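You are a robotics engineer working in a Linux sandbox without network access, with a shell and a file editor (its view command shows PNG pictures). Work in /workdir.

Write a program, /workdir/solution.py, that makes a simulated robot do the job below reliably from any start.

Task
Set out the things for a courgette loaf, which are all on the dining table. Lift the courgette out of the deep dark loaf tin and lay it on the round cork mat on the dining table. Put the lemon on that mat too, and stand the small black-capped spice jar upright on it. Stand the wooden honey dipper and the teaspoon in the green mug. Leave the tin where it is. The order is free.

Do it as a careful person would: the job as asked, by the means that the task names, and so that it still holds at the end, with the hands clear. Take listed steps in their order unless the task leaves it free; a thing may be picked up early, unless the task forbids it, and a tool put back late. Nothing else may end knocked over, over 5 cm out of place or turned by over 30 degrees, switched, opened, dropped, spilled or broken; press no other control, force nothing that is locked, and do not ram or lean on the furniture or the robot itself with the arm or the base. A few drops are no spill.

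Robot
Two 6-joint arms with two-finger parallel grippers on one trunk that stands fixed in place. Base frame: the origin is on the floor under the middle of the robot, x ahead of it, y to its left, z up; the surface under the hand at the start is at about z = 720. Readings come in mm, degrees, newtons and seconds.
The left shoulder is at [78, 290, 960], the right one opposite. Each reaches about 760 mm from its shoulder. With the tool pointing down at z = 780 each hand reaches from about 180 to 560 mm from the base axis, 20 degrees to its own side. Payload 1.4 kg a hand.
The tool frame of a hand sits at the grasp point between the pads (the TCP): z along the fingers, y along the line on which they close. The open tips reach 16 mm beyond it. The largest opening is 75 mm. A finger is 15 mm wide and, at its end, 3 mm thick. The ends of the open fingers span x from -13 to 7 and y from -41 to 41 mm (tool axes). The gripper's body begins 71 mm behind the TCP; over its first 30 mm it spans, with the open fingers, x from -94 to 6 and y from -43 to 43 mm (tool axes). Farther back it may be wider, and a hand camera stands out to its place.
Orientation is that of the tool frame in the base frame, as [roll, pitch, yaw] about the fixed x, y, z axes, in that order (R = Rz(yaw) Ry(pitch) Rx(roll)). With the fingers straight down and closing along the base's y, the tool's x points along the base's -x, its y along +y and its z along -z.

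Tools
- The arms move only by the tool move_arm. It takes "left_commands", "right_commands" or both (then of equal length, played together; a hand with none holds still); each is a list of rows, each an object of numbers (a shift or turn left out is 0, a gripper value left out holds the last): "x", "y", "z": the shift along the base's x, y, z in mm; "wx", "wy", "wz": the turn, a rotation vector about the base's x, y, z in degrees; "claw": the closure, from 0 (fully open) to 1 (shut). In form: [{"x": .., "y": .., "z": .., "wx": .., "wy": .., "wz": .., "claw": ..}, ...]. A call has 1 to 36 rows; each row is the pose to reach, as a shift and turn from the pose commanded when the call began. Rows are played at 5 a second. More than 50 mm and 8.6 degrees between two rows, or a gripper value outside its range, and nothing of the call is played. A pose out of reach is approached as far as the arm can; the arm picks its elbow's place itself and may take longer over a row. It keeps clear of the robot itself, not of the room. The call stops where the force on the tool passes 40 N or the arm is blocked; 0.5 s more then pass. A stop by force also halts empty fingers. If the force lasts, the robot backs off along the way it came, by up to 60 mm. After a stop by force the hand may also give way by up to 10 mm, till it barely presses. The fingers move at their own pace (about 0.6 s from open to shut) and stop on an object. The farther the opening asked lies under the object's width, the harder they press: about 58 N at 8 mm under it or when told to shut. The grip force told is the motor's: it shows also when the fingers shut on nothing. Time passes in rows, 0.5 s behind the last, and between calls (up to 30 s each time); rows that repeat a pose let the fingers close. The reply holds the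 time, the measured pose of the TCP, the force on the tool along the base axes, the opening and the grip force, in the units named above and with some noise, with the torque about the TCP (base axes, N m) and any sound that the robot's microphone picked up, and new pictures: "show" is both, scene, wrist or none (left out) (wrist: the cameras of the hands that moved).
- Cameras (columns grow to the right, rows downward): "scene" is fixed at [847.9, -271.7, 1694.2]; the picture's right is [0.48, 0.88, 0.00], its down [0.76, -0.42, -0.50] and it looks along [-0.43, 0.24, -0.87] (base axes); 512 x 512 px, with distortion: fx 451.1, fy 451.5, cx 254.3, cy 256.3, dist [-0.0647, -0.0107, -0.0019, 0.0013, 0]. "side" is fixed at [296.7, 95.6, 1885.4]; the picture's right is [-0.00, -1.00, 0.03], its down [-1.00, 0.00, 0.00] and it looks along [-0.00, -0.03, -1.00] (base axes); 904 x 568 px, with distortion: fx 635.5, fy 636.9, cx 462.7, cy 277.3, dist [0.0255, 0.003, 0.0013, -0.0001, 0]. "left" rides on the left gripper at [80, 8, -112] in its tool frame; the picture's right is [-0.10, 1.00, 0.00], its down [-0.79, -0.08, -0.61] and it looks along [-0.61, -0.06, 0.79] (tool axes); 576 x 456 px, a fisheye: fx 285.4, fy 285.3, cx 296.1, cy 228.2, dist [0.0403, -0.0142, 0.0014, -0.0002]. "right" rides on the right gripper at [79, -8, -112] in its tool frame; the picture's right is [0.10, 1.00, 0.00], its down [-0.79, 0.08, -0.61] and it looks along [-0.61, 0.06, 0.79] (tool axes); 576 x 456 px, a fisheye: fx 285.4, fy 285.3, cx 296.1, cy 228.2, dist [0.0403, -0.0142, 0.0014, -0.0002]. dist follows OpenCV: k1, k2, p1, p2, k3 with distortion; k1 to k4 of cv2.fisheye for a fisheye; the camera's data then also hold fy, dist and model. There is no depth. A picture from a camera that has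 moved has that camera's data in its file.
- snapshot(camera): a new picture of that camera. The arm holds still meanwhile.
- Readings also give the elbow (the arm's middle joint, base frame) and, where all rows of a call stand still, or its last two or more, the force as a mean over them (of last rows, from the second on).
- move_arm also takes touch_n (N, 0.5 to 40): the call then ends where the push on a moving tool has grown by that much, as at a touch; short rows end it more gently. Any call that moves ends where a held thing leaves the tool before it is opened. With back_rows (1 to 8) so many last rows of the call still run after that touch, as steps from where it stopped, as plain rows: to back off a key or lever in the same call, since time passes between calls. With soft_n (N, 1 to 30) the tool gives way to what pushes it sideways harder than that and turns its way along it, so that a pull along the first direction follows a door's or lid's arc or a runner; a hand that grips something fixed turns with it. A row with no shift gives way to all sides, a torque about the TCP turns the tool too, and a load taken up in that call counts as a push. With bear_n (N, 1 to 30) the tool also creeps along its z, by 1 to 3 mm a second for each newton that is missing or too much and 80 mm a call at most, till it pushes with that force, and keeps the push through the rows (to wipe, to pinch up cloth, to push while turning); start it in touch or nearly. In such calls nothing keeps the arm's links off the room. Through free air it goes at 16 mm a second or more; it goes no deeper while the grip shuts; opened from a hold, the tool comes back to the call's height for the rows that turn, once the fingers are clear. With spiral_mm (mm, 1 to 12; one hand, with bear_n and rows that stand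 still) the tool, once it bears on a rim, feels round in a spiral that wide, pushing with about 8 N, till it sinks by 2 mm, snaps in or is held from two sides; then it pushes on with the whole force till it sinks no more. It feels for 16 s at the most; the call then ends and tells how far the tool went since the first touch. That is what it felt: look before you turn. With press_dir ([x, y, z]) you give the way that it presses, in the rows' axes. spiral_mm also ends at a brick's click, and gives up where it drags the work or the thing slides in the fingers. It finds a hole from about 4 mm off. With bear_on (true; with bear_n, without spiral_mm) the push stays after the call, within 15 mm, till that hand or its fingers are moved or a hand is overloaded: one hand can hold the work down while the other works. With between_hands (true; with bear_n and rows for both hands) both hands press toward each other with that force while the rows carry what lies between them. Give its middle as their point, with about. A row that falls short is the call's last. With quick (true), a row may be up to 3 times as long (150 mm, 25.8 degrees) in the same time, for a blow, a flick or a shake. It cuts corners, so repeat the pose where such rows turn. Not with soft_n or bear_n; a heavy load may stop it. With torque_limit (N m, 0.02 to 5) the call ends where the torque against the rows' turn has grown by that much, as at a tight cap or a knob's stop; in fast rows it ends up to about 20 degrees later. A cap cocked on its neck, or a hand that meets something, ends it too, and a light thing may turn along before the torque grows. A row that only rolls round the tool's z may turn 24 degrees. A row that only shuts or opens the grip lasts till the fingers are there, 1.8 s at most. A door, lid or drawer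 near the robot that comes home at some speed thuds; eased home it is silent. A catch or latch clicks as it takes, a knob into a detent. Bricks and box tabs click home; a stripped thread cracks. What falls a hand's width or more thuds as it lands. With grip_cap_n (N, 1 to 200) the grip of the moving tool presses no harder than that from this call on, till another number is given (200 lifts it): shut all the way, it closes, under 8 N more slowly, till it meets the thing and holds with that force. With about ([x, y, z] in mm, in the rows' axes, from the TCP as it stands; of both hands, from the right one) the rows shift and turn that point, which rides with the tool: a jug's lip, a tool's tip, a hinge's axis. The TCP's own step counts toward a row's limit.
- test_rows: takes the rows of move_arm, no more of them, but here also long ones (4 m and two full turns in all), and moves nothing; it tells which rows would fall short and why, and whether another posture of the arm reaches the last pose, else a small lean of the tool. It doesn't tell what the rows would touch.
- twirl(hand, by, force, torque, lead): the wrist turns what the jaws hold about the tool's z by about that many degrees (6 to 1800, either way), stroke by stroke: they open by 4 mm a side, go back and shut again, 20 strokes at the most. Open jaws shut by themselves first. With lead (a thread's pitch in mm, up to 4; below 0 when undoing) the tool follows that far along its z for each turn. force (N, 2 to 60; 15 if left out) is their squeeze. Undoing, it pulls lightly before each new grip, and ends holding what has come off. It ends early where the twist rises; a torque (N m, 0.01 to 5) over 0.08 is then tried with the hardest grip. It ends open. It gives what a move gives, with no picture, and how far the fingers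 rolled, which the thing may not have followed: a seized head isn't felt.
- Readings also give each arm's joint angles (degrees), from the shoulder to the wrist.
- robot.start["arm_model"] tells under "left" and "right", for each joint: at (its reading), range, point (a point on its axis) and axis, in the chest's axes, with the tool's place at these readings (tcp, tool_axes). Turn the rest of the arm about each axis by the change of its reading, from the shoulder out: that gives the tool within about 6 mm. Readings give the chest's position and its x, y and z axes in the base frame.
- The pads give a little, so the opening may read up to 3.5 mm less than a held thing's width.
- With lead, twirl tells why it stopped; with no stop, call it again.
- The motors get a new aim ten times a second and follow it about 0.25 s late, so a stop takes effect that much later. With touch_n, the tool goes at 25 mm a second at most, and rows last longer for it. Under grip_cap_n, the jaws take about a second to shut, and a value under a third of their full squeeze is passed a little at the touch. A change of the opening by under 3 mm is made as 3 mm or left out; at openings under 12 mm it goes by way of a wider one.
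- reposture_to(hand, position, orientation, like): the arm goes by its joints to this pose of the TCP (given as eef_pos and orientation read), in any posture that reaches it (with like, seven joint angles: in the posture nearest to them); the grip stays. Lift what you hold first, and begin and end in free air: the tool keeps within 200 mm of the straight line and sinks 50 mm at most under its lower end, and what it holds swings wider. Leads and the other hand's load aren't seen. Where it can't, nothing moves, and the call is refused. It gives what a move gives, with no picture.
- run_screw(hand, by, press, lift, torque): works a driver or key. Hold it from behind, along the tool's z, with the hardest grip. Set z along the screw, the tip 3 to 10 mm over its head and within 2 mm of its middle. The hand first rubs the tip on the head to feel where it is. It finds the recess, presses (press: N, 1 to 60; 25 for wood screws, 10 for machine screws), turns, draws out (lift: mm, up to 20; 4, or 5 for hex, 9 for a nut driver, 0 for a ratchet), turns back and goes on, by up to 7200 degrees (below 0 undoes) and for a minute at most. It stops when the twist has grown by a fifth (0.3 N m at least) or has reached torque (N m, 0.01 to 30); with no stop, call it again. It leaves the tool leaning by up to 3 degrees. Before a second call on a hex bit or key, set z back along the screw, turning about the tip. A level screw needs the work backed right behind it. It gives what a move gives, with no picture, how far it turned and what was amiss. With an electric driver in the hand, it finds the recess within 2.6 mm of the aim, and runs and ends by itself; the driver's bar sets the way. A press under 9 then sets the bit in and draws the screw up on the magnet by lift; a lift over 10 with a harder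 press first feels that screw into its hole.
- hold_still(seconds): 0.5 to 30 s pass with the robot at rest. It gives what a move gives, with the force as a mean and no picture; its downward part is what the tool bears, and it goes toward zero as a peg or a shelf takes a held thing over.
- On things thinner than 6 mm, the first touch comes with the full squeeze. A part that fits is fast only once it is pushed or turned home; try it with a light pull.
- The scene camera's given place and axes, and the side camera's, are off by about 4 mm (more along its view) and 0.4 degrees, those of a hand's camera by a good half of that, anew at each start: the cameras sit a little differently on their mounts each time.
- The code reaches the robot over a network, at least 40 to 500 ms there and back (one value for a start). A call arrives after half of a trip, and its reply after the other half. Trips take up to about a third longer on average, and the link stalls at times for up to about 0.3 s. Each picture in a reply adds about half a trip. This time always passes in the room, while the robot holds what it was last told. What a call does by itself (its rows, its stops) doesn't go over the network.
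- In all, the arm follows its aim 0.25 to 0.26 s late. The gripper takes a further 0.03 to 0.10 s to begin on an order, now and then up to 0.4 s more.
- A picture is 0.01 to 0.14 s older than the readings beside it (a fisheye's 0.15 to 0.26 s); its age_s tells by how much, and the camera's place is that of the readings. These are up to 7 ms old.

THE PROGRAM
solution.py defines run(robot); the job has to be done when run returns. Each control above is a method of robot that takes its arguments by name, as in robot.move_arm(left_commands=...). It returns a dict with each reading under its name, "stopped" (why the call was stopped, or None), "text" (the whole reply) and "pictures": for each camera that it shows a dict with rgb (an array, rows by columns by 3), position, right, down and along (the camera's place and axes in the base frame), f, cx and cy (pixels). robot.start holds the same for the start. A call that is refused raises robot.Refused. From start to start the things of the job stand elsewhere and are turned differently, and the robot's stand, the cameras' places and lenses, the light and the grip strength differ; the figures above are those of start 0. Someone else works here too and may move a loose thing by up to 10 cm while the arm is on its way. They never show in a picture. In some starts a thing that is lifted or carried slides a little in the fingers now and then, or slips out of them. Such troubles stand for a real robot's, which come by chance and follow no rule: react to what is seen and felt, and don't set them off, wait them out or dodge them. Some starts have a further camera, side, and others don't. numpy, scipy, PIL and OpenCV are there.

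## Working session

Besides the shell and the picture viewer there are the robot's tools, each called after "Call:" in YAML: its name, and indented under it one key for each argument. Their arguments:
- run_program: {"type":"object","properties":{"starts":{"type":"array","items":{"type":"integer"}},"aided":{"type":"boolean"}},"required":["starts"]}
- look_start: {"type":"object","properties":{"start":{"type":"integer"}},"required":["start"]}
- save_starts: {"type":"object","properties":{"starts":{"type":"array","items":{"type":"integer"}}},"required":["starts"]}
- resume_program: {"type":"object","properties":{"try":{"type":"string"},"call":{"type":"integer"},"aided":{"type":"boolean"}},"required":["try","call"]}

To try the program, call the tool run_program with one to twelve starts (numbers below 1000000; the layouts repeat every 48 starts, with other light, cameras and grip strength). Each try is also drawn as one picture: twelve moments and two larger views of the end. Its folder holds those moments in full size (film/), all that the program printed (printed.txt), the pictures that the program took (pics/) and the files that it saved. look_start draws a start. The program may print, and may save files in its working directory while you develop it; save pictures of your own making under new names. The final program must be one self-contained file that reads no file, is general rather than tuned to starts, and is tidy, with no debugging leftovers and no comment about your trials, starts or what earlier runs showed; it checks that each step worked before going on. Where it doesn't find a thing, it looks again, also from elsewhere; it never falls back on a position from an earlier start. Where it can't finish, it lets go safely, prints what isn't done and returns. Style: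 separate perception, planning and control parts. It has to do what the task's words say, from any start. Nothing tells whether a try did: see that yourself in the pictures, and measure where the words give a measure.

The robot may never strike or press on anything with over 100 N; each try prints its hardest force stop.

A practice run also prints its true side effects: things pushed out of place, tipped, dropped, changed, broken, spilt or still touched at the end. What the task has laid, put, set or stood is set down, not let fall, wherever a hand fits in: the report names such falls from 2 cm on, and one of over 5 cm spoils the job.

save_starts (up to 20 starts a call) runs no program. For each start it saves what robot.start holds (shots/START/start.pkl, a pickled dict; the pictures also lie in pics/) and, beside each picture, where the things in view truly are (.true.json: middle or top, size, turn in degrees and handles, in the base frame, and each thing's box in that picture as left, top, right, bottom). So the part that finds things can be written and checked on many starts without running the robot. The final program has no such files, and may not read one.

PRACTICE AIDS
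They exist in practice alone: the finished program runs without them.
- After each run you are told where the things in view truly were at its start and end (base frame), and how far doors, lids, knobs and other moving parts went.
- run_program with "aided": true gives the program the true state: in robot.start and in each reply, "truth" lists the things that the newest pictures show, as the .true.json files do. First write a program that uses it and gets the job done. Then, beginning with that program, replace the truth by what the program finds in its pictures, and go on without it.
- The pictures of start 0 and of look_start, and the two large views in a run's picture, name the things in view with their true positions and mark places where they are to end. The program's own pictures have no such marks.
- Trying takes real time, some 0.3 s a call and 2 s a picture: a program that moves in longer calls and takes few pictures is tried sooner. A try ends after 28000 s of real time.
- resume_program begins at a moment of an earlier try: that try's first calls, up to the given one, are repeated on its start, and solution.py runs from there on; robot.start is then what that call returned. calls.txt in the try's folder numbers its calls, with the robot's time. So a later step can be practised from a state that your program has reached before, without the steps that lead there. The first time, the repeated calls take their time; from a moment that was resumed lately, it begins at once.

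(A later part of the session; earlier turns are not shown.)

```bash
cd /workdir/dev/parts; cat p0_geometry.py p1a_calibration.py p1b_masks.py
```

```text
"""Set out the things for a courgette loaf.

The file has five parts: geometry (rotations, cameras, the arm, the shapes of
the things), perception (where the hands and the things truly are), planning
(grasps, places and paths), control (driving an arm) and the job itself.
Lengths are in mm, angles in degrees, all in the robot's base frame.
"""
import copy
from contextlib import suppress
from dataclasses import dataclass, replace
from itertools import product

import cv2
import numpy as np
from scipy.optimize import minimize
from scipy.spatial.transform import Rotation

# ----------------------------------------------------------------------------
# Geometry
# ----------------------------------------------------------------------------

X, Y, Z = np.eye(3)
TABLE_Z = 720.0
MAT_Z = 726.0
MAT_RADIUS = 180.0


def dot(a, b):
    return np.einsum("...i,...i", a, b)


def length(v):
    return np.sqrt(dot(v, v))


def unit(v):
    v = np.asarray(v, float)
    return v / np.maximum(length(v), 1e-9)[..., None]


def rotation(vector):
    """Rotation matrices of rotation vectors."""
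    vector = np.asarray(vector, float)
    matrices = Rotation.from_rotvec(vector.reshape(-1, 3), degrees=True).as_matrix()
    return matrices.reshape(vector.shape[:-1] + (3, 3))


def turn(axis, angle):
    return rotation(axis * np.asarray(angle, float)[..., None])


def rotation_vector(matrix):
    return Rotation.from_matrix(matrix).as_rotvec(degrees=True)


def apply(matrix, v):
    return (matrix @ np.asarray(v, float)[..., None])[..., 0]


def transposed(matrix):
    return np.swapaxes(matrix, -1, -2)


def heading(angle):
    angle = np.radians(angle)
    return np.stack([np.cos(angle), np.sin(angle), np.zeros_like(angle)], -1)


def azimuth(v):
    return np.degrees(np.arctan2(v[..., 1], v[..., 0]))


def angle_between(a, b):
    return np.degrees(np.arccos(np.clip(dot(unit(a), unit(b)), -1, 1)))


def grid(*values):
    """Every combination of the values, as one flat array for each argument."""
    return [g.ravel() for g in np.meshgrid(*[np.asarray(v, float) for v in values], indexing="ij")]


def pairs(first, second):
    """Every pair of indices into two arrays of these lengths."""
    return np.divmod(np.arange(first * second), second)


def circle(centre, radius, z, count):
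    """Points of a level circle and their outward normals."""
    normals = heading(np.arange(count) * 360.0 / count)
    return np.array([centre[0], centre[1], z]) + radius * normals, normals


@dataclass
class Pose:
    """A position and an orientation, or arrays of them."""
    p: np.ndarray
    R: np.ndarray

    def __getitem__(self, index):
        return Pose(self.p[index], self.R[index])

    def __mul__(self, other):
        return Pose(self.p + apply(self.R, other.p), self.R @ other.R)

    def inverse(self):
        return Pose(-apply(transposed(self.R), self.p), transposed(self.R))

    def shifted(self, shift):
        p = self.p + shift
        return Pose(p, np.broadcast_to(self.R, p.shape + (3,)))

    def nudged(self, change):
        """Shifted and turned a little (three values each), along its own axes."""
        return self * Pose(change[:3], rotation(change[3:]))

    def place(self, points):
        """Points given in this frame, in the base frame."""
        return self.p[..., None, :] + points @ transposed(self.R)

    def towards(self, other, parts):
        """Poses on the straight way to another pose."""
        parts = np.asarray(parts, float)[:, None]
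        swing = rotation_vector(other.R @ self.R.T)
        return Pose(self.p + parts * (other.p - self.p), rotation(parts * swing) @ self.R)


class Camera:
    """A picture with its lens and its pose."""

    def __init__(self, picture):
        self.rgb = np.asarray(picture["rgb"])
        axes = np.array([picture["right"], picture["down"], picture["along"]], float).T
        self.pose = Pose(np.array(picture["position"], float), Rotation.from_matrix(axes).as_matrix())
        self.focal = np.array([picture["f"], picture.get("fy", picture["f"])], float)
        self.middle = np.array([picture["cx"], picture["cy"]], float)
        self.dist = np.append(np.array(picture.get("dist", []), float), np.zeros(5))[:5]
        self.fisheye = picture.get("model") == "fisheye"

    def at(self, pose):
        moved = copy.copy(self)
        moved.pose = pose
        return moved

    def reduced(self, scale):
        small = copy.copy(self)
        small.rgb = cv2.resize(self.rgb, None, fx=scale, fy=scale, interpolation=cv2.INTER_AREA)
        small.focal, small.middle = scale * self.focal, scale * (self.middle + 0.5) - 0.5
        return small

    def window(self, centre, size, scale):
        """A square part of the picture, magnified, and the function that cuts it from a like image."""
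        shift = (size - 1) / 2 - scale * centre
        warp = np.column_stack([scale * np.eye(2), shift])
        part = copy.copy(self)
        part.rgb = cv2.warpAffine(cv2.GaussianBlur(self.rgb, (0, 0), 0.4 / min(scale, 1)), warp, (size, size),
                                  borderMode=cv2.BORDER_REPLICATE)
        part.focal, part.middle = scale * self.focal, scale * self.middle + shift
        return part, lambda mask: cv2.warpAffine(mask.astype(np.float32), warp, (size, size)) > 0.99

    def _fisheye_gain(self, angle):
        k, a = self.dist, angle * angle
        return 1 + a * (k[0] + a * (k[1] + a * (k[2] + a * k[3])))

    def _distorted(self, x, y):
        k1, k2, p1, p2, k3 = self.dist
        r = np.minimum(x * x + y * y, 1.5)
        gain = 1 + r * (k1 + r * (k2 + r * k3))
        return np.stack([x * gain + 2 * p1 * x * y + p2 * (r + 2 * x * x),
                         y * gain + 2 * p2 * x * y + p1 * (r + 2 * y * y)], -1)

    def project(self, points):
        local = (points - self.pose.p) @ self.pose.R
        if self.fisheye:
            radius = length(local[..., :2]) + 1e-9
            angle = np.arctan2(radius, local[..., 2])
            flat = local[..., :2] * (angle * self._fisheye_gain(np.minimum(angle, 1.6)) / radius)[..., None]
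        else:
            depth = np.maximum(local[..., 2], 1.0)
            flat = self._distorted(local[..., 0] / depth, local[..., 1] / depth)
        return flat * self.focal + self.middle

    def rays(self, pixels):
        flat = (np.asarray(pixels, float) - self.middle) / self.focal
        if self.fisheye:
            radius = angle = length(flat) + 1e-9
            for _ in range(4):
                angle = radius / self._fisheye_gain(angle)
            local = np.concatenate([flat * (np.sin(angle) / radius)[..., None], np.cos(angle)[..., None]], -1)
        else:
            ideal = flat
            for _ in range(6):
                ideal = ideal + flat - self._distorted(ideal[..., 0], ideal[..., 1])
            local = unit(np.concatenate([ideal, np.ones_like(ideal[..., :1])], -1))
        return local @ self.pose.R.T

    def on_plane(self, pixels, z):
        """Where the pixels' rays meet a level plane; far away if they miss it."""
        rays = self.rays(pixels)
        return self.pose.p + rays * ((z - self.pose.p[2]) / np.minimum(rays[..., 2], -1e-3))[..., None]

    def shows(self, pixels, border=3):
        height, width = self.rgb.shape[:2]
        inside = ((pixels >= border) & (pixels <= np.array([width, height]) - 1 - border)).all(-1)
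        if self.fisheye:
            inside &= length((pixels - self.middle) / self.focal) < 1.06
        return inside

    def pixels(self):
        height, width = self.rgb.shape[:2]
        return np.stack(np.meshgrid(np.arange(width), np.arange(height)), -1).astype(float)


# The arm. Its joints are azimuth, shoulder, elbow, wrist pitch, wrist yaw and
# roll, counted alike on both sides; at zero it points straight up.
SIDE = {"left": 1, "right": -1}
SHOULDER_OFFSET = 20.0
UPPER_ARM = 264.0
FOREARM = np.array([-60.0, 0.0, 245.0])
WRIST_LINK = 74.0
WRIST_TO_TCP = np.array([44.0, 0.0, 166.3])
JOINT_LOW = np.array([-145.0, -85.0, 27.0, -87.0, -75.0, -117.0])
JOINT_HIGH = np.array([145.0, 115.0, 165.0, 87.0, 75.0, 117.0])
FULL_OPENING = 75.0
PINCH = np.array([-4.0, 0.0, 10.0])


class Linkage:
    """An arm's links on its base, which may be a little off its nominal place."""

    def __init__(self, side, base_error=np.zeros(6)):
        self.side = side
        self.base = Pose(np.array([60.0, 300.0 * SIDE[side], 960.0]), np.eye(3)).nudged(base_error)

    def frames(self, q):
        """The elbow, the frame behind the wrist's pitch joint, and the tool."""
        frame = self.base.R @ turn(Z, q[..., 0])
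        shoulder = self.base.p + SHOULDER_OFFSET * frame[..., 0]
        elbow = shoulder + UPPER_ARM * (frame @ turn(Y, q[..., 1]))[..., 2]
        wrist = Pose(elbow + frame @ turn(Y, q[..., 1] + q[..., 2]) @ FOREARM, frame @ turn(Y, q[..., 1:4].sum(-1)))
        axes = wrist.R @ turn(X, q[..., 4]) @ turn(Z, q[..., 5])
        return elbow, wrist, Pose(wrist.p + WRIST_LINK * wrist.R[..., 2] + axes @ WRIST_TO_TCP, axes)

    def tool(self, q):
        return self.frames(q)[2]

    def joints(self, tool):
        """Inverse kinematics with the elbow up; NaN where the pose is out of reach."""
        tool = self.base.inverse() * tool
        centre = tool.p - tool.R @ WRIST_TO_TCP
        swing = np.arctan2(centre[..., 1], centre[..., 0])
        outward = heading(np.degrees(swing))
        fingers = tool.R[..., 2]
        pitch = np.arctan2(dot(fingers, outward), fingers[..., 2]) % (2 * np.pi)
        yaw = np.arcsin(np.clip(-dot(fingers, np.cross(Z, outward)), -1, 1))
        yaw_axis = outward * np.cos(pitch)[..., None] - Z * np.sin(pitch)[..., None]
        roll = np.arctan2(-dot(yaw_axis, tool.R[..., 1]), dot(yaw_axis, tool.R[..., 0]))
        out = length(centre[..., :2]) - SHOULDER_OFFSET - WRIST_LINK * np.sin(pitch)
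        up = centre[..., 2] - WRIST_LINK * np.cos(pitch)
        forearm = length(FOREARM)
        cosine = (out ** 2 + up ** 2 - UPPER_ARM ** 2 - forearm ** 2) / (2 * UPPER_ARM * forearm)
        bend = np.arccos(np.where(np.abs(cosine) <= 1, cosine, np.nan))
        shoulder = np.arctan2(out, up) - np.arctan2(forearm * np.sin(bend), UPPER_ARM + forearm * np.cos(bend))
        elbow = bend - np.arctan2(FOREARM[0], FOREARM[2])
        return np.degrees(np.stack([swing, shoulder, elbow, pitch - shoulder - elbow, yaw, roll], -1))

    def torques(self, q, load):
        """Roughly what each joint bears, in N m, with a load in kg."""
        elbow, wrist, tool = self.frames(q + np.vstack([np.zeros(6), np.eye(6)]))
        hand = tool.p + tool.R @ np.array([-40.0, 0.0, -110.0])
        moment = (1.2 * elbow + wrist.p + 1.1 * hand + load * tool.p)[:, 2]
        return (moment[1:] - moment[0]) * 9.81e-3 / np.radians(1)

    def balls(self, q):
        """Centres and radii of balls that cover the hand's body, the wrist and the forearm."""
        elbow, wrist, tool = self.frames(q)
        body = body_balls(self.side)
        motors = np.array([[-45, 0, WRIST_LINK, 40], [-72, 0, WRIST_LINK, 40], [0, 0, 35, 42], [0, 0, 0, 52]])
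        forearm = elbow[..., None, :] + np.array([[0.3], [0.55], [0.8]]) * (wrist.p - elbow)[..., None, :]
        centres = np.concatenate([tool.place(body[:, :3]), wrist.place(motors[:, :3]), forearm], -2)
        return centres, np.concatenate([body[:, 3], motors[:, 3], [55.0] * 3])


NOMINAL = {side: Linkage(side) for side in SIDE}

# A finger, from its tip back: z, the least and greatest x, and its thickness.
FINGER_SECTIONS = np.array([[16, -6, 4, 2.5], [0, -20, 6, 4], [-12, -29, 6, 6], [-30, -43, 6, 13],
                            [-42, -52, 6, 19], [-53, -94, 6, 23], [-68, -94, 6, 23]], float)


def finger_corners(opening, sign):
    """The corners of one finger's sections, in the tool frame."""
    return np.array([[(x, sign * (opening / 2 + y), z) for x in (back, front) for y in (0, thickness)]
                     for z, back, front, thickness in FINGER_SECTIONS])


def _finger_cover():
    """Balls (x, y, z, radius) that cover one finger of a shut hand."""
    balls = []
    for z in (14, 7, 0, -9, -18, -28, -40):
        back, front, thickness = (np.interp(-z, -FINGER_SECTIONS[:, 0], FINGER_SECTIONS[:, k]) for k in (1, 2, 3))
        radius = max(thickness / 2, 1.5)
        balls += [(x, thickness / 2, z, radius) for x in np.linspace(back + radius, front - radius, 2 if z > -9 else 3)]
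    return np.array(balls + [(x, 11.5, -61, 12.5) for x in (-4, -24, -44, -64, -84)])


FINGER_COVER = _finger_cover()


def finger_balls(opening):
    """Centres in the tool frame and radii of balls that cover both fingers."""
    one = FINGER_COVER[:, :3] + np.asarray(opening, float)[..., None, None] / 2 * Y
    return np.concatenate([one, one * [1, -1, 1]], -2), np.tile(FINGER_COVER[:, 3], 2)


def body_balls(side):
    """Balls that cover the rest of the hand and its camera."""
    balls = [(x, y, -83, 17) for x in (-8, -32, -56, -80) for y in (-29, 0, 29)]
    balls += [(-44, 0, z, 34) for z in (-112, -139, -166)]
    balls += [(x, 8 * SIDE[side], -120, radius) for x, radius in ((5, 10), (30, 10), (55, 10), (84, 19))]
    return np.array(balls, float)


# The things, as outlines turned about their axis: (place along it, radius).
OUTLINES = {name: np.array(outline, float) for name, outline in {
    "courgette": [(-104, 11), (-98, 19.5), (-70, 23.5), (0, 21.5), (55, 19.5), (78, 15.5), (91, 9.5), (104, 5)],
    "lemon": [(-39, 5), (-31, 17), (-22, 23.8), (-11, 27.6), (0, 28.8), (11, 27.6), (22, 23.8), (31, 17), (39, 5)],
    "orange": [(-35, 8), (-29, 22), (-17, 33.5), (0, 38), (17, 33.5), (29, 22), (35, 8)],
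    "jar": [(-42.5, 21), (9, 22), (23, 16), (25.5, 18.5), (42.5, 18.5)],
    "dipper": [(-70, 2), (-64, 4.2), (22, 3.6), (35, 8), (39, 11), (57, 11.5), (66, 5.5), (70, 2)],
    "spoon": [(-70, 3), (-64, 4.4), (20, 2.3), (27, 5), (35, 12), (47, 14.8), (60, 12), (70, 4)],
    "mug": [(-44, 36), (-38, 37.5), (44, 38)],
    "mat": [(-3, MAT_RADIUS), (3, MAT_RADIUS)],
}.items()}
UTENSILS = ("spoon", "dipper")
TIN_RIM = np.array([125.0, 65.0, 35.0])
TIN_BOTTOM = TABLE_Z + 4
TIN_FLOOR = np.array([100.0, 42.0])
TIN_FLARE = np.array([15.0, 13.0])
MUG_INNER_RADIUS = 34.5
MUG_FLOOR = TABLE_Z + 6
MUG_RIM = TABLE_Z + 88
MUG_HANDLE = np.array([[28, 48, 9], [24, 64, 9], [10, 71, 9], [-6, 71, 9], [-22, 62, 9]], float)
BEAM_CENTRE = np.array([46.5, 0.0, 828.5])
BEAM_HALF = np.array([120.0, 431.0, 30.0])


@dataclass
class Thing:
    """A thing's middle, its axis and a direction across it: that of the mug's
    handle, or of the width of the spoon's bowl or of the tin."""
    name: str
    centre: np.ndarray
    axis: np.ndarray
    across: np.ndarray

    @classmethod
    def at(cls, name, frame):
        return cls(name, frame.p, frame.R[:, 0], frame.R[:, 1])

    @property
    def outline(self):
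        return OUTLINES[self.name]

    @property
    def upright(self):
        return self.axis[2] > 0.9

    @property
    def head(self):
        """The middle of a utensil's head."""
< truncated lines 371-561 >
...he scene camera's picture serves as a map of the table top. Each picture
    of a hand's camera is matched to that map, by the pattern of the marble and
    the cork and by the rims of the table and the mat."""

    ARM_SPREADS = {"offset": [1.0, 1.2, 1.5, 3.5, 2.5, 2.5], "gain": [0.3] * 6,
                   "sag": [0.01, 0.1, 0.2, 0.6, 0.5, 0.4], "wander": [0.1, 0.1, 0.12, 0.25, 0.25, 0.3],
                   "base": [11, 9, 8, 0.5, 1.1, 0.2], "mount": [2.0, 2.0, 2.4, 0.22, 0.22, 0.22]}
    USUAL_JOINTS = np.array([0.0, 20.0, 100.0, 30.0, 0.0, 0.0])

    def __init__(self):
        spreads = {"scene": [4, 4, 6, 0.4, 0.4, 0.4], "table": [8, 8, 8], "mat": [6, 6]}
        spreads.update({(side, part): spread for side in SIDE for part, spread in self.ARM_SPREADS.items()})
        ends = np.cumsum([len(spread) for spread in spreads.values()])
        self.slots = {key: np.arange(end - len(spread), end) for (key, spread), end in zip(spreads.items(), ends)}
        self.state = np.zeros(ends[-1])
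        self.covariance = np.diag(np.concatenate(list(spreads.values())) ** 2)
        self.load = dict.fromkeys(SIDE, 0.0)
        self.last_joints = dict.fromkeys(SIDE, self.USUAL_JOINTS)
        self.map = None

    def part(self, key, state=None):
        return (self.state if state is None else state)[self.slots[key]]

    def _likeness(self, side, q):
        return np.exp(-(length(q - self.last_joints[side]) / 40) ** 2)

    def _error_terms(self, side, q):
        return {"offset": 1.0, "gain": (q - self.USUAL_JOINTS) / 50, "wander": self._likeness(side, q),
                "sag": NOMINAL[side].torques(q, self.load[side])}

    def joint_error(self, side, q):
        """What has to be added to the joints' readings."""
        return sum(term * self.part((side, name)) for name, term in self._error_terms(side, q).items())

    def linkage(self, side, state=None):
        return Linkage(side, self.part((side, "base"), state))

    def scene_camera(self, camera, state=None):
        return camera.at(camera.pose.nudged(self.part("scene", state)))

    def hand_camera(self, side, camera, q, state=None, terms=None):
        terms = terms or self._error_terms(side, q)
        error = sum(term * self.part((side, name), state) for name, term in terms.items())
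        return camera.at(self.linkage(side, state).tool(q + error) * self.mounted(side, camera, q, state).pose)

    def mounted(self, side, camera, q, state=None):
        """A hand's camera in the frame of its tool."""
        given = NOMINAL[side].tool(q).inverse() * camera.pose
        return camera.at(given.nudged(self.part((side, "mount"), state)))

    def edge_room(self, xy):
        table = self.part("table")
        return table[2] - length(xy - table[:2])

    def ground(self, camera, state=None):
        """For each pixel, the point of the table or the mat behind it, and masks of these two."""
        pixels = camera.pixels()
        rays = camera.rays(pixels)
        step = rays / np.minimum(rays[..., 2:], -1e-3)
        points, cork = (camera.pose.p + step * (z - camera.pose.p[2]) for z in (TABLE_Z, MAT_Z))
        from_mat = length(cork[..., :2] - self.part("mat", state))
        seen = camera.shows(pixels) & (rays[..., 2] < -0.25) & ~behind_beam(camera.pose.p, points)
        mat = seen & (from_mat < MAT_RADIUS - 20)
        table = seen & (from_mat > MAT_RADIUS + 8) & (self.edge_room(points[..., :2]) > 10)
        points[mat] = cork[mat]
        return points, table, mat

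    def take_map(self, camera, hidden):
        """Finds the table and the mat in the scene camera's picture and keeps it as the map."""
        mat, table = find_mat_and_table(camera)
        self.state[self.slots["table"]] = [*table, TABLE_RADIUS]
        self.state[self.slots["mat"]] = mat
        self._filter(lambda state: self.scene_camera(camera, state), hidden, ["scene"])
        _, table, mat = self.ground(self.scene_camera(camera))
        self.map = camera, log_grey(camera.rgb), (bare_marble(camera.rgb, table & ~hidden)[0] | mat) & ~hidden

    def register(self, side, camera, q, hidden):
        """Learns from a picture of a hand's camera. Tells whether it matched the map."""
        wander, kept = self.slots[side, "wander"], 0.9 * self._likeness(side, q)
        self.state[wander] *= kept
        self.covariance[wander] *= kept
        self.covariance[:, wander] *= kept
        self.covariance[wander, wander] += (1 - kept ** 2) * np.square(self.ARM_SPREADS["wander"])
        self.last_joints[side] = q
        terms = self._error_terms(side, q)
        scale = np.clip((camera.pose.p[2] - TABLE_Z) / 330, 0.4, 1)
        camera = camera.reduced(scale)
        hidden = cv2.resize(hidden.astype(np.float32), None, fx=scale, fy=scale, interpolation=cv2.INTER_AREA) > 0
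        return self._filter(lambda state: self.hand_camera(side, camera, q, state, terms), hidden,
                            ["scene"] + [(side, part) for part in self.ARM_SPREADS])

    def _rims(self, state, eye):
        """Points on the rims of the table and the mat and on the beam's front edges, with their normals."""
        table = self.part("table", state)
        beam = BEAM_CENTRE + BEAM_HALF * np.column_stack(grid([1], np.linspace(-0.95, 0.95, 30), [-1, 1]))
        mat, outward = circle(self.part("mat", state), MAT_RADIUS, MAT_Z, 60)
        mat[:, 2] -= 3 + 3 * np.tanh(dot(eye - mat, outward) / 30)
        rims = circle(table, table[2], TABLE_Z, 240), (mat, outward), (beam, np.tile(X, (len(beam), 1)))
        return np.vstack([rim[0] for rim in rims]), np.vstack([rim[1] for rim in rims])

    def _rim_cues(self, camera, state, hidden, reach):
        """Which points of the rims are in view, their normals in the picture, and
        how strong an edge lies at each step along these."""
        points, outward = self._rims(state, camera.pose.p)
        pixels = camera.project(points)
        tangents = unit(camera.project(points + np.cross(Z, outward)) - pixels)
        covered = (sample(grown(hidden, 3), pixels) > 0) | behind_beam(camera.pose.p, points)
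        shown = np.flatnonzero(camera.shows(pixels, 6) & ~covered)
        normals = tangents[shown, ::-1] * [1, -1]
        grey = blur(camera.rgb.astype(np.float32).mean(-1), 0.8 + reach / 30)
        profile = sample(grey, pixels[shown, None] + np.arange(-reach - 1, reach + 2)[:, None] * normals[:, None])
        return shown, normals, np.abs(profile[:, 2:] - profile[:, :-2]) / (profile.mean(-1, keepdims=True) + 5)

    def _patch_cues(self, camera, state, hidden, reach):
        """Patches of the map (pixel and height), the directions in which each has a
        pattern, and how well it matches the picture at each shift."""
        patches, firmness, scores = [], [], []
        if self.map is not None:
            map_camera, map_grey, map_mask = self.map
            points, table, mat = self.ground(camera, state)
            source = self.scene_camera(map_camera, state).project(points)
            known = (sample(map_mask, source) > 0.99) & (table | mat)
            bare, white = bare_marble(camera.rgb, grown(table | mat, reach) & ~hidden)
            warmth = (log_colours(camera.rgb, 1.5) - white) @ np.array([0, 1, -1])
            bare |= grown((warmth > 0.15) & (warmth < 0.6) & grown(mat, reach) & ~hidden, -4)
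            margin = PATCH + reach
            expected = np.pad(texture(sample(map_grey, source), known, 1.0), PATCH)
            seen = np.pad(texture(log_grey(camera.rgb), bare, 1.5), margin)
            step = 8 + len(hidden) // 38
            for row, column in 8 + step * np.argwhere((known & bare)[8::step, 8::step]):
                patch = expected[row:row + 2 * PATCH + 1, column:column + 2 * PATCH + 1]
                if (patch * patch).mean() > 0.2:
                    window = seen[row:row + 2 * margin + 1, column:column + 2 * margin + 1]
                    scores.append(cv2.matchTemplate(window, patch, cv2.TM_CCORR) / patch.size)
                    slopes = np.reshape(np.gradient(patch)[::-1], (2, -1))
                    tensor = slopes @ slopes.T
                    firmness.append(np.linalg.cholesky(2 * tensor / np.trace(tensor) + 1e-6 * np.eye(2)).T)
                    patches.append([*source[row, column], points[row, column, 2]])
        return (np.reshape(patches, (-1, 3)), np.reshape(firmness, (-1, 2, 2)),
                np.reshape(scores, (-1, 2 * reach + 1, 2 * reach + 1)))

    def _pixel_slopes(self, camera_for, state, slots, rims, patches):
        """How the rim points and the patches move in the picture with each value of the state."""
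        def pixels(state):
            camera = camera_for(state)
            points = self._rims(state, camera.pose.p)[0][rims]
            if len(patches):
                on_table = self.scene_camera(self.map[0], state).on_plane(patches[:, :2], patches[:, 2])
                points = np.vstack([points, on_table])
            return camera.project(points)

        middle = pixels(state)
        slopes = np.zeros(middle.shape + state.shape)
        for slot in slots:
            slopes[..., slot] = (pixels(state + 0.01 * (np.arange(len(state)) == slot)) - middle) / 0.01
        return slopes[:len(rims)], slopes[len(rims):]

    def _modes(self, slopes):
        """The six likely changes of the state that move the picture most."""
        root = np.linalg.cholesky(self.covariance)
        return root @ np.linalg.svd(slopes.reshape(-1, len(root)) @ root, full_matrices=False)[2][:6].T

    def _search(self, rim_slopes, edges, patch_slopes, scores, reach):
        """The change of the state under which most cues agree, by guided random sampling."""
        modes = self._modes(np.vstack([rim_slopes, patch_slopes.reshape(-1, len(self.state))]))
        edges = 0.4 * np.minimum(edges / 0.08, 1)
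        random, mean, covariance = np.random.default_rng(0), np.zeros(6), 1.3 * np.eye(6)
        for count in [5000] + [1200] * 7:
            draws = random.multivariate_normal(mean, covariance, count)
            along, shifts = (np.clip(np.rint(slopes @ modes @ draws.T).astype(int) + reach, 0, 2 * reach)
                             for slopes in (rim_slopes, patch_slopes))
            value = (np.take_along_axis(edges, along, 1).sum(0) - 0.3 * dot(draws, draws)
                     + scores[np.arange(len(scores))[:, None], shifts[:, 1], shifts[:, 0]].sum(0))
            best = draws[np.argsort(-value)[:60]]
            mean, covariance = best[:15].mean(0), 1.5 * np.cov(best.T)
        return modes @ best[0]

    def _filter(self, camera_for, hidden, parts):
        slots = np.concatenate([self.slots[key] for key in parts + ["table", "mat"]])
        state, information = self.state, np.linalg.inv(self.covariance)
        rims = self._rim_cues(camera_for(state), state, hidden, 1)[0]
        slopes = self._pixel_slopes(camera_for, state, slots, rims, np.zeros((0, 3)))[0]
        spread = np.sqrt(dot(slopes @ self.covariance, slopes).sum(-1))
        first = int(np.clip(2.5 * np.median(spread), 5, 48)) if len(rims) else 8
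        for reach in [first, 6, 4] if first > 8 else [first, 4]:
            camera = camera_for(state)
            rims, normals, edges = self._rim_cues(camera, state, hidden, reach)
            patches, firmness, scores = self._patch_cues(camera, state, hidden, reach)
            if len(rims) + 2 * len(patches) < 20:
                return False
            rim_slopes, patch_slopes = self._pixel_slopes(camera_for, state, slots, rims, patches)
            rim_slopes = np.einsum("ni,nik->nk", normals, rim_slopes)
            if reach > 8:
                state = state + self._search(rim_slopes, edges, patch_slopes, scores, reach)
                continue
            rim_shifts, rim_found = peaks(edges, 0.05)
            patch_shifts, patch_found = peaks(scores, 0.15)
            slopes = np.vstack([rim_slopes[rim_found], *(firmness @ patch_slopes)[patch_found]])
            shifts = np.append(rim_shifts[rim_found], apply(firmness, patch_shifts[:, ::-1])[patch_found])
            shifts, misses = shifts + slopes @ (state - self.state), shifts
            for scale in (3.0, 2.0, 1.2, 1.0, 1.0):
                weighted = slopes.T / (1 + (misses / scale) ** 2) / 2.0 ** 2
                covariance = np.linalg.inv(information + weighted @ slopes)
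                change = covariance @ weighted @ shifts
                misses = shifts - slopes @ change
            state = self.state + change
        agreeing = (np.abs(misses) < 1.2).sum()
        if agreeing < max(0.4 * (len(rims) + 2 * len(patches)), 50 if first > 20 else 15):
            return False
        self.state, self.covariance = state, (covariance + covariance.T) / 2
        return True


def peaks(scores, least):
    """For each row or square of scores, where its peak lies from its middle, and whether it has one."""
    count, shape = len(scores), np.array(scores.shape[1:])
    best = np.column_stack(np.unravel_index(scores.reshape(count, shape.prod()).argmax(1), shape))
    inner = np.clip(best, 1, shape - 2)

    def at(places):
        return scores[(np.arange(count), *places.T)]

    fine = [(at(inner - step) - at(inner + step)) / (2 * (at(inner - step) + at(inner + step)) - 4 * at(inner) - 1e-9)
            for step in np.eye(len(shape), dtype=int)]
    return inner + np.column_stack(fine) - shape // 2, (best == inner).all(1) & (at(best) > least)


def fill(mask, pixels, value=1):
    """Fills the convex hull of the pixels."""
    corners = np.rint(np.clip(pixels, -2000, 2000) * 16).astype(np.int32).reshape(-1, 2)
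    cv2.fillConvexPoly(mask, cv2.convexHull(corners), value, cv2.LINE_8, 4)


def hand_mask(mounted, opening):
    """What its own hand hides from a camera, given in the tool's frame."""
    mask = np.zeros(mounted.rgb.shape[:2], np.uint8)
    for sign in (-1, 1):
        sections = mounted.project(finger_corners(opening, sign))
        for pair in zip(sections, sections[1:]):
            fill(mask, np.array(pair))
    mask[int(mounted.project(np.array([6.0, 0.0, -56.0]))[1]):] = 1
    return grown(mask, 4)


def arms_mask(camera, arms):
    """What the arms (linkage, joints and opening) hide from a camera."""
    mask = np.zeros(camera.rgb.shape[:2], np.uint8)
    for linkage, q, opening in arms:
        elbow, wrist, tool = linkage.frames(q)
        centres, radii = linkage.balls(q)
        links = np.vstack([np.linspace(linkage.base.p, elbow, 6), np.linspace(elbow, wrist.p, 6)])
        centres, radii = np.vstack([centres, links]), np.append(radii, [55.0] * len(links))
        sizes = camera.focal[0] * radii / np.maximum((centres - camera.pose.p) @ camera.pose.R[:, 2], 60)
        for pixel, size in zip(np.clip(camera.project(centres), -2000, 2000), sizes):
            cv2.circle(mask, (round(pixel[0]), round(pixel[1])), int(size) + 2, 1, -1)
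        for sign in (-1, 1):
            fill(mask, camera.project(tool.place(finger_corners(opening, sign).reshape(-1, 3))))
    return grown(mask, 1)
```

```bash
cd /workdir/dev/parts; sed -n 365,470p p0_geometry.py; sed -n 1,95p p1a_calibration.py
```

```text
    def upright(self):
        return self.axis[2] > 0.9

    @property
    def head(self):
        """The middle of a utensil's head."""
        return self.centre + 50 * self.axis

    @property
    def size(self):
        """The radius of a ball round it."""
        return {"tin": length(TIN_RIM), "mug": 88.0}.get(self.name) or length(self.outline).max()

    def radius_at(self, along):
        return np.interp(along, *self.outline.T)

    def frame(self):
        return Pose(self.centre, np.stack([self.axis, self.across, np.cross(self.axis, self.across)], -1))

    def moved(self, pose):
        """This thing, given in the pose's frame, in the base frame."""
        return Thing.at(self.name, pose * self.frame())

    def ends(self):
        return self.centre + np.outer(self.outline[[0, -1], 0], self.axis)

    def balls(self):
        """Balls (place along the axis, radius) that fill the thing."""
        end = self.outline[-1, 0]
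        along = np.linspace(-end, end, 15)[1:-1]
        return along, np.minimum(self.radius_at(along), end - np.abs(along) + 2)

    def lowest(self):
        along, radius = self.outline.T
        if self.name == "spoon":
            radius = radius * 0.45
        return (self.centre[2] + along * self.axis[2] - radius * length(self.axis[:2])).min()

    def highest(self):
        if self.name == "tin":
            return self.centre[2] + TIN_RIM[2]
        along, radius = self.outline.T
        return (self.centre[2] + along * self.axis[2] + radius * length(self.axis[:2])).max()

    def resting(self, z):
        return replace(self, centre=self.centre + Z * (z - self.lowest()))

    def distance(self, points):
        """How far the points are outside the thing."""
        if self.name == "tin":
            local = np.abs((points - self.centre) @ self.frame().R)
            height = points[..., 2] - TIN_BOTTOM
            hollow = (TIN_FLOOR + TIN_FLARE * (height / 66)[..., None] - local[..., :2]).min(-1)
            return np.maximum(box_distance(local - TIN_RIM), np.minimum(hollow, height))
        along = (points - self.centre) @ self.axis
        across = np.sqrt(np.maximum(dot(points - self.centre, points - self.centre) - along ** 2, 0))
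        radial = across - self.radius_at(along)
        if self.name == "mug":
            radial = np.maximum(radial, MUG_INNER_RADIUS - across)
        distance = box_distance(np.stack([radial, np.abs(along) - self.outline[-1, 0]], -1))
        if self.name == "mug":
            for up, out, radius in MUG_HANDLE:
                distance = np.minimum(distance, length(points - self.centre - up * Z - out * self.across) - radius)
        return distance


@dataclass
class Capsule:
    """A rounded rod."""
    first: np.ndarray
    last: np.ndarray
    radius: float

    def distance(self, points):
        way = self.last - self.first
        part = np.clip((points - self.first) @ way / (way @ way), 0, 1)
        return length(points - self.first - part[..., None] * way) - self.radius


def box_distance(excess):
    return length(np.maximum(excess, 0)) + np.minimum(excess.max(-1), 0)


def behind_box(eye, points, centre, half):
    """Whether a box stands between the eye and the points."""
    way = points - eye + 1e-9
    first, second = ((centre + sign * half - eye) / way for sign in (-1, 1))
    enters, leaves = np.minimum(first, second).max(-1), np.maximum(first, second).min(-1)
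    return (enters < leaves) & (enters < 1) & (leaves > 0)


def behind_beam(eye, points):
    return behind_box(eye, points, BEAM_CENTRE, BEAM_HALF - 1)


def lying(name, xy, direction, z=TABLE_Z):
    """A thing at rest on its side; the dipper's thick head lifts that end."""
    axis = unit(heading(direction) + (0.068 if name == "dipper" else 0.0) * Z)
    thing = Thing(name, np.array([xy[0], xy[1], z + TIN_RIM[2]]), axis, heading(direction + 90))
    return thing if name == "tin" else thing.resting(z)


def standing(name, xy, direction=0.0, z=TABLE_Z):
    return Thing(name, np.array([xy[0], xy[1], z]), Z, heading(direction)).resting(z)


# ----------------------------------------------------------------------------
# Perception: where the cameras and the hands truly are
# ----------------------------------------------------------------------------

TABLE_RADIUS = 567.0
PATCH = 16


def blur(image, sigma):
    return cv2.GaussianBlur(image, (0, 0), sigma)


def grown(mask, pixels):
    """The mask widened, or narrowed if pixels is negative."""
    kernel = np.ones((2 * abs(pixels) + 1,) * 2, np.uint8)
    return (cv2.dilate if pixels > 0 else cv2.erode)(mask.astype(np.uint8), kernel) > 0


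def sample(image, pixels):
    flat = np.asarray(pixels, np.float32).reshape(-1, pixels.shape[-2], 2)
    if not flat.size:
        return np.zeros(pixels.shape[:-1], np.float32)
    return cv2.remap(np.asarray(image, np.float32), flat, None, cv2.INTER_LINEAR).reshape(pixels.shape[:-1])


def masked_blur(image, mask, sigma):
    weight = mask.astype(np.float32)
    return blur(image * weight, sigma) / (blur(weight, sigma) + 1e-4)


def log_grey(rgb):
    return np.log(rgb.astype(np.float32).mean(-1) + 5)


def log_colours(rgb, sigma):
    """Brightness, red against green and blue against green, as logarithms."""
    logs = np.log(blur(rgb.astype(np.float32), sigma) + 5)
    return np.stack([logs.mean(-1), logs[..., 0] - logs[..., 1], logs[..., 2] - logs[..., 1]], -1)


def bare_marble(rgb, table):
    """Those of the table's pixels that show nothing but its top, and their colour."""
    colours = log_colours(rgb, 1.0)
    if table.sum() < 200:
        return np.zeros_like(table), np.array([4.8, 0.0, 0.03])
    light = colours[..., 0]
    white = np.median(colours[table & (light >= np.median(light[table]))], 0)
    smooth = np.abs(blur(light, 0.7) - blur(light, 2.0)) < 0.035
    bare = table & smooth & (length(colours[..., 1:] - white[1:]) < 0.09) & (light > white[0] - 0.9)
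    return grown(grown(bare, -3), 2), white


def texture(grey, mask, sigma):
    """The fine pattern within the mask, brought to an even contrast."""
    pattern = (masked_blur(grey, mask, sigma) - masked_blur(grey, mask, 7)) * mask
    return pattern / np.sqrt(blur(pattern * pattern, 10) + 0.006 ** 2)


def find_disc(camera, inside, radius, z):
    """The centre of the level disc that covers a mask best, refined on the picture's edges."""
    x, y = np.meshgrid(np.arange(-400.0, 1800, 8), np.arange(-1200.0, 1200, 8))
    pixels = camera.project(np.stack([x, y, np.full_like(x, z)], -1))
    votes = (2 * sample(inside, pixels) - 1) * camera.shows(pixels)
    span = 8 * np.arange(-(radius // 8) - 6, radius // 8 + 7)
    away = np.hypot(*np.meshgrid(span, span))
    kernel = np.where(away < radius, 1.0, np.where(away < radius + 45, -1.5, 0.0))
    best = cv2.filter2D(votes, -1, kernel, borderType=cv2.BORDER_CONSTANT).argmax()
    centres = np.column_stack(grid(x.flat[best] + np.arange(-24, 25, 2), y.flat[best] + np.arange(-24, 25, 2), [0]))
    rim, normals = circle((0, 0), radius, z, 150)
    inner, outer = (camera.project(centres[:, None] + rim + side * normals) for side in (-4, 4))
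    grey = blur(log_grey(camera.rgb), 1.5)
    step = np.abs(sample(grey, inner) - sample(grey, outer)) * camera.shows(inner) * camera.shows(outer)
    return centres[np.minimum(step, 0.25).sum(-1).argmax(), :2]


def find_mat_and_table(camera):
    """The middle of the round patch of cork, and that of the round top on which it lies."""
    colours = log_colours(camera.rgb, 2.0)
    warmth = colours[..., 1] - colours[..., 2]
    warmth = warmth - np.percentile(warmth, 15)
    mat = find_disc(camera, (warmth > 0.22) & (warmth < 0.7), MAT_RADIUS - 3, MAT_Z)
    from_mat = length(camera.on_plane(camera.pixels(), MAT_Z)[..., :2] - mat)
    white = bare_marble(camera.rgb, (from_mat > MAT_RADIUS + 10) & (from_mat < MAT_RADIUS + 50))[1]
    marble = (length(colours[..., 1:] - white[1:]) < 0.055) & (colours[..., 0] > white[0] - 0.5)
    return mat, find_disc(camera, marble | (from_mat < MAT_RADIUS + 10), TABLE_RADIUS, TABLE_Z)


class Calibration:
    """A Kalman filter for the errors of the arms' readings and of the cameras' places.

    The scene camera's picture serves as a map of the table top. Each picture
    of a hand's camera is matched to that map, by the pattern of the marble and
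    the cork and by the rims of the table and the mat."""
```

```bash
cd /workdir/dev/parts; sed -n 1,280p p1c_things.py
```

```text
# ----------------------------------------------------------------------------
# Perception: the things
# ----------------------------------------------------------------------------

# The parts of a thing: one in its telling colour, a utensil's handle, the
# tin's rim, a part with no telling colour, and a hollow.
COLOURED, HANDLE, RIM, PLAIN, HOLLOW = range(1, 6)
PART_LEVELS = np.array([0, 1, 1, 1, 0.6, 2] + [0] * 250, np.float32)

# The hue and the chroma of the coloured things against the marble's white,
# each as a range with soft ends.
TINTS = {"courgette": ((-45, -32, -8, 0), (0.22, 0.38, 2, 3)),
         "lemon": ((-4, 0, 11, 14), (0.35, 0.7, 4, 5)),
         "orange": ((11, 14, 55, 62), (0.42, 0.6, 3, 4)),
         "mug": ((-70, -55, -27, -18), (0.05, 0.12, 0.33, 0.45)),
         "dipper": ((22, 28, 41, 46), (0.1, 0.2, 0.58, 0.7))}

# The things in the order of looking, with the weights of colour and of edges
# under which a good match scores about one.
WEIGHTS = {"tin": (0.4, 2.2), "mug": (0.8, 0.8), "orange": (0.75, 0.75), "lemon": (0.75, 0.75),
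           "courgette": (0.75, 0.75), "jar": (0.8, 1.2), "dipper": (0.75, 0.75), "spoon": (1.15, 1.35)}
FOUND, STILL_THERE = 0.62, 0.42

# Changes of a pose from which a fit may start.
NO_CHANGE = np.zeros((1, 3))
SWERVES = np.column_stack(grid([0], np.arange(-8, 9, 4), np.arange(-14, 15, 7)))
SCATTER = np.column_stack(grid([-10, 0, 10], np.arange(-16, 17, 8), np.arange(-16, 17, 8)))
HANDLE_TURNS = np.column_stack(grid([0], [0], np.arange(-180, 180, 12)))


def _pieces(name):
    """A thing as convex pieces (what each shows, its corners) in the order of painting.
    They are a millimetre too thin, since painting adds their outline."""
    ring = heading(np.arange(16) * 22.5)[:, [2, 0, 1]]

    def turned(part, outline):
        rings = [along * X + (radius - 1) * ring for along, radius in outline]
        if name == "spoon":
            rings = [r * [1, 1, 0.3] + np.interp(r[0, 0], [-70, -48, 20, 47], [-4, -5, 6, -1]) * Z for r in rings]
        return [(part, np.vstack(pair)) for pair in zip(rings, rings[1:])]

    def boxed(part, *levels):
        sections = [[(cut * x, side * width * y, z) for x, y, z in levels for side in (-1, 1)]
                    for cut, width in zip([-1, -0.92, -0.3, 0.3, 0.92, 1], [0.88, 1, 1, 1, 1, 0.88])]
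        return [(part, np.vstack(pair)) for pair in zip(sections, sections[1:])]

    if name == "tin":
        return (boxed(COLOURED, (106, 45, -35), (117, 56.5, 35)) + boxed(RIM, (122.5, 58.5, 28), (122.5, 58.5, 35))
                + boxed(HOLLOW, (115, 54.5, 35)))
    if name == "jar":
        return turned(PLAIN, [(-39.5, 19), (10, 19)]) + turned(COLOURED, [(24.5, 18.5), (41.5, 18.5)])
    if name == "mug":
        knots = np.array([(30, 36, 0), (28, 62, 0), (14, 71, 0), (-10, 69, 0), (-22, 60, 0), (-24, 36, 0)])
        knobs = knots[:, None] + 4.5 * np.vstack([np.eye(3), -np.eye(3)])
        return ([(COLOURED, np.vstack(pair)) for pair in zip(knobs, knobs[1:])]
                + turned(COLOURED, [(-44, 34.5), (44, 38.5)]) + turned(HOLLOW, [(44, 36.5), (44, 36.5)]))
    if name in UTENSILS:
        return turned(HANDLE, OUTLINES[name][:3]) + turned(COLOURED, OUTLINES[name][2:])
    return turned(COLOURED, OUTLINES[name])


PIECES = {name: _pieces(name) for name in WEIGHTS}
CORNERS = {name: np.vstack([points for _, points in pieces]) for name, pieces in PIECES.items()}


def paint(thing, project, shape):
    """A picture of what the thing's parts show."""
    image, pixels = np.zeros(shape[:2], np.uint8), project(thing.frame().place(CORNERS[thing.name]))
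    for part, points in PIECES[thing.name]:
        fill(image, pixels[:len(points)], part)
        pixels = pixels[len(points):]
    return image


def ramp(values, zero, one):
    return np.clip((values - zero) / (one - zero), 0, 1)


def average(image, region):
    return image[region].sum() / (np.count_nonzero(region) + 1)


def disc(diameter):
    return cv2.getStructuringElement(cv2.MORPH_ELLIPSE, (2 * max(round(diameter / 2), 1) + 1,) * 2)


def evidence(name, colours, known, pixels_per_mm):
    """How much each pixel looks like the thing, from 0 to 1."""
    light, red, blue = cv2.split(colours.astype(np.float32))
    hue, chroma = np.degrees(np.arctan2(red, -blue)), np.hypot(red, blue)
    if name in TINTS:
        return np.prod([ramp(values, *ends[:2]) * ramp(values, *ends[:1:-1])
                        for values, ends in zip((hue, chroma), TINTS[name])], 0)
    if name == "tin":
        return ramp(light, -0.35, -0.85)
    if name == "jar":
        return ramp(light, -0.7, -1.4) * ramp(chroma, 0.35, 0.2)
    dark, bright = (cv2.morphologyEx(sign * light - np.float32(5) * ~known, cv2.MORPH_BLACKHAT, disc(10 * pixels_per_mm))
                    for sign in (1, -1))
    return ramp(np.maximum(dark, 2 * bright), 0.05, 0.25) * ramp(chroma, 0.3, 0.2)


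def doubled_slopes(image):
    """The squared slopes of an image as vectors at twice their angle, and the length of these."""
    x, y = cv2.Sobel(image, -1, 1, 0, scale=0.125), cv2.Sobel(image, -1, 0, 1, scale=0.125)
    return x * x - y * y, 2 * x * y, x * x + y * y


class View:
    """A camera's picture, with masks of what is free of the robot and of what lies behind it."""

    def __init__(self, name, camera, hidden, calibration):
        self.name, self.camera, self.hidden = name, camera, hidden
        self.points = points = camera.on_plane(camera.pixels(), TABLE_Z)
        from_mat = length(points[..., :2] - calibration.part("mat"))
        self.free = camera.shows(camera.pixels()) & ~hidden & ~grown(behind_beam(camera.pose.p, points), 2)
        self.table = self.free & (calibration.edge_room(points[..., :2]) > 3)
        self.marble = self.table & (from_mat > MAT_RADIUS + 12)
        self.mat_rim = grown(np.abs(from_mat - MAT_RADIUS + 2) < 10, 1)
        self.white = None
        self.painted = {}

    def parts(self, thing):
        """The thing as this camera would see it. The tin may reach round the camera, so it is traced."""
        if self.painted.get(thing.name, [None])[0] is not thing:
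            parts = np.zeros(self.free.shape, np.uint8)
            if thing.name == "tin":
                eye, points = (((p - thing.centre) @ thing.frame().R) for p in (self.camera.pose.p, self.points[::2, ::2]))
                walls, rim, hollow = (behind_box(eye, points, z * Z, np.array(half)) for z, half in (
                    (0, (112, 51, 35)), (22, (124, 61, 13)), (35, (115, 54, 0.1))))
                coarse = np.where(hollow, HOLLOW, (walls | rim) * COLOURED).astype(np.uint8)
                parts = cv2.resize(coarse, parts.shape[::-1], interpolation=cv2.INTER_NEAREST)
            elif (thing.centre - self.camera.pose.p) @ self.camera.pose.R[:, 2] > 0:
                parts = paint(thing, self.camera.project, parts.shape)
            self.painted[thing.name] = thing, parts
        return self.painted[thing.name][1]

    def over_mug(self, mug):
        """Where a handle that stands out of the mug may show."""
        mask = np.zeros(self.free.shape, np.uint8)
        fill(mask, self.camera.project(np.vstack([circle(mug.centre, radius, MUG_RIM + up, 16)[0]
                                                  for radius, up in ((36, 0), (68, 40))])))
        return mask > 0

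    def sharpness(self, point):
        """Pixels for each millimetre at a point."""
        return self.camera.focal[0] / length(point - self.camera.pose.p)


class Sight:
    """What a view tells about a thing near the place where it is supposed to be."""

    SIZE = 140

    def __init__(self, view, thing, known):
        turns = turn(X, np.arange(0, 360, 60 if thing.name == "mug" else 360))
        pixels = view.camera.project(thing.frame().place(np.vstack(CORNERS[thing.name] @ turns)))
        sharpness = view.sharpness(thing.centre)
        scale = min(self.SIZE / (np.ptp(pixels, axis=0).max() + 50 * sharpness), 2.0)
        self.camera, cut = view.camera.window((pixels.min(0) + pixels.max(0)) / 2, self.SIZE, scale)
        self.known = cut(known)
        self.halo = disc(14 * scale * sharpness)
        self.weight = min(sharpness, 1.2)
        colours = log_colours(self.camera.rgb, 0.8) - view.white.astype(np.float32)
        self.likeness = (evidence(thing.name, colours, self.known, scale * sharpness) - 0.35) * self.known
        cosine, sine, square = (part @ np.float32([1, 2, 1]) for part in doubled_slopes(colours))
        firmness = self.known / (cv2.dilate(square, disc(7)) + (0.025 / max(scale, 1)) ** 2)
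        self.edges = cosine * firmness, sine * firmness
        self.area = np.count_nonzero(self._regions(thing)[0])

    def _regions(self, thing):
        """The thing's parts, those that show its colour, and how much of it is within this sight."""
        parts = paint(thing, self.camera.project, self.known.shape)
        if thing.name == "tin":
            return parts, [(parts == COLOURED) | (parts == HOLLOW)]
        return parts, [parts == COLOURED, parts == HANDLE][:1 + (thing.name in UTENSILS)]

    def share(self, thing):
        """How much of the thing is in view."""
        parts, regions = self._regions(thing)
        return min(self.known[parts > 0].sum() / max(np.count_nonzero(parts), 0.85 * self.area, 1),
                   np.mean([average(self.known, region) for region in regions]))

    def agreement(self, thing):
        """How well the thing's colours and edges match the picture; at best about its share in view."""
        parts, regions = self._regions(thing)
        colour, inside = np.mean([average(self.likeness, region) for region in regions]), regions[0] | regions[-1]
        if thing.name != "tin":
            around = cv2.dilate(inside.view(np.uint8), self.halo) > 0
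            colour -= average(self.likeness, around & ~inside & (parts != PLAIN))
        cosine, sine, square = doubled_slopes(cv2.GaussianBlur(cv2.LUT(parts, PART_LEVELS), (3, 3), 0))
        edges = (np.vdot(cosine, self.edges[0]) + np.vdot(sine, self.edges[1])) / (square.sum() + 1e-6)
        return np.dot(WEIGHTS[thing.name], (colour, edges)) * min(np.count_nonzero(parts) / (0.85 * self.area + 1), 1)


@dataclass
class Match:
    """A thing fitted to sights: their whole agreement, the same for the part in view, and these parts."""
    thing: Thing
    sights: list
    merit: float
    quality: float
    shares: np.ndarray


def fit(sights, supposed, starts=NO_CHANGE, steps=(7.0, -2.5)):
    """The best match for a thing that is shifted and turned a little."""
    weights = np.array([sight.weight for sight in sights])

    def agreement(thing):
        return weights @ [sight.agreement(thing) for sight in sights]

    def cost(change):
        return 0.004 * np.log1p(change @ change / 25) - agreement(slid(supposed, change)) / weights.sum()

    change = min(starts, key=cost)
    for step in steps:
        simplex = change + step * np.vstack([np.zeros(3), np.eye(3)])
        change = minimize(cost, change, method="Nelder-Mead",
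                          options={"initial_simplex": simplex, "xatol": 0.6, "fatol": 0.004, "maxfev": 60}).x
    thing = slid(supposed, change)
    shares = np.array([sight.share(thing) for sight in sights])
    return Match(thing, sights, agreement(thing), agreement(thing) / (weights @ shares + 0.02), shares)


def slid(thing, change):
    """The thing shifted along and across itself, and turned so that its ends go about a given way."""
    swing = turn(Z, np.degrees(1.5 * change[2] / thing.size))
    centre = thing.centre + change[0] * np.cross(thing.across, Z) + change[1] * thing.across
    return Thing(thing.name, centre, swing @ thing.axis, swing @ thing.across)


def leaning(name, mug, foot, towards):
    """A utensil whose head stands at a place on the mug's floor while its handle lies on the rim."""
    foot = foot + (MUG_FLOOR + 2) * Z
    axis = unit(foot - (MUG_INNER_RADIUS - 2) * heading(towards) - MUG_RIM * Z)
    centre = mug.centre * [1, 1, 0] + foot - OUTLINES[name][-1, 0] * axis
    return Thing(name, centre, axis, unit(np.cross(Z, axis)))


class Backdrop:
    """What the scene camera showed before a thing came near. Against that, a
    utensil can be told even in the hand or in the mug."""

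    def __init__(self):
        self.view = self.colours = self.change = self.known = None

    def update(self, view, watched):
        """Takes in a view; round a watched thing it only notes what has changed."""
        colours, settled = log_colours(view.camera.rgb, 0.6), ~view.hidden
        if self.colours is None:
            self.colours = np.full_like(colours, np.nan)
        if watched:
            away = length(view.camera.pixels() - view.camera.project(watched.centre))
            settled &= away > 120 * view.sharpness(watched.centre)
        self.colours[settled] = colours[settled]
        change = np.abs(colours - self.colours).sum(-1)
        self.view, self.known = view, ~view.hidden & np.isfinite(change)
        self.change = ramp(np.nan_to_num(change), 0.08, 0.35) * self.known

    def forget(self, thing):
        self.colours[grown(self.view.parts(thing) > 0, 5)] = np.nan

    def _at(self, image, points):
        return sample(image, self.view.camera.project(points))

    def _contrast(self, near, radius):
        """How much the change stands out in spots or lines of a radius."""
        sigma = radius * self.view.sharpness(near)
        fine, coarse = (masked_blur(self.change, self.known, size * sigma) for size in (1, 3))
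        return (fine - coarse) * self.known

    def in_hand(self, load, tool):
        """A utensil, given in the tool's frame, as it has turned and slid between the fingertips."""
        pivot, swing, slide = grid(np.arange(-44, 45, 2), np.arange(-12, 13, 2), np.arange(-8, 29, 4))
        pinched = load.centre - load.axis * ((load.centre - PINCH) @ load.axis)
        turns = turn(Y, pivot) @ turn(unit(np.cross(load.axis, Y)), swing)
        frames = Pose(pinched + apply(turns, load.centre + np.outer(slide, load.axis) - pinched), turns @ load.frame().R)
```

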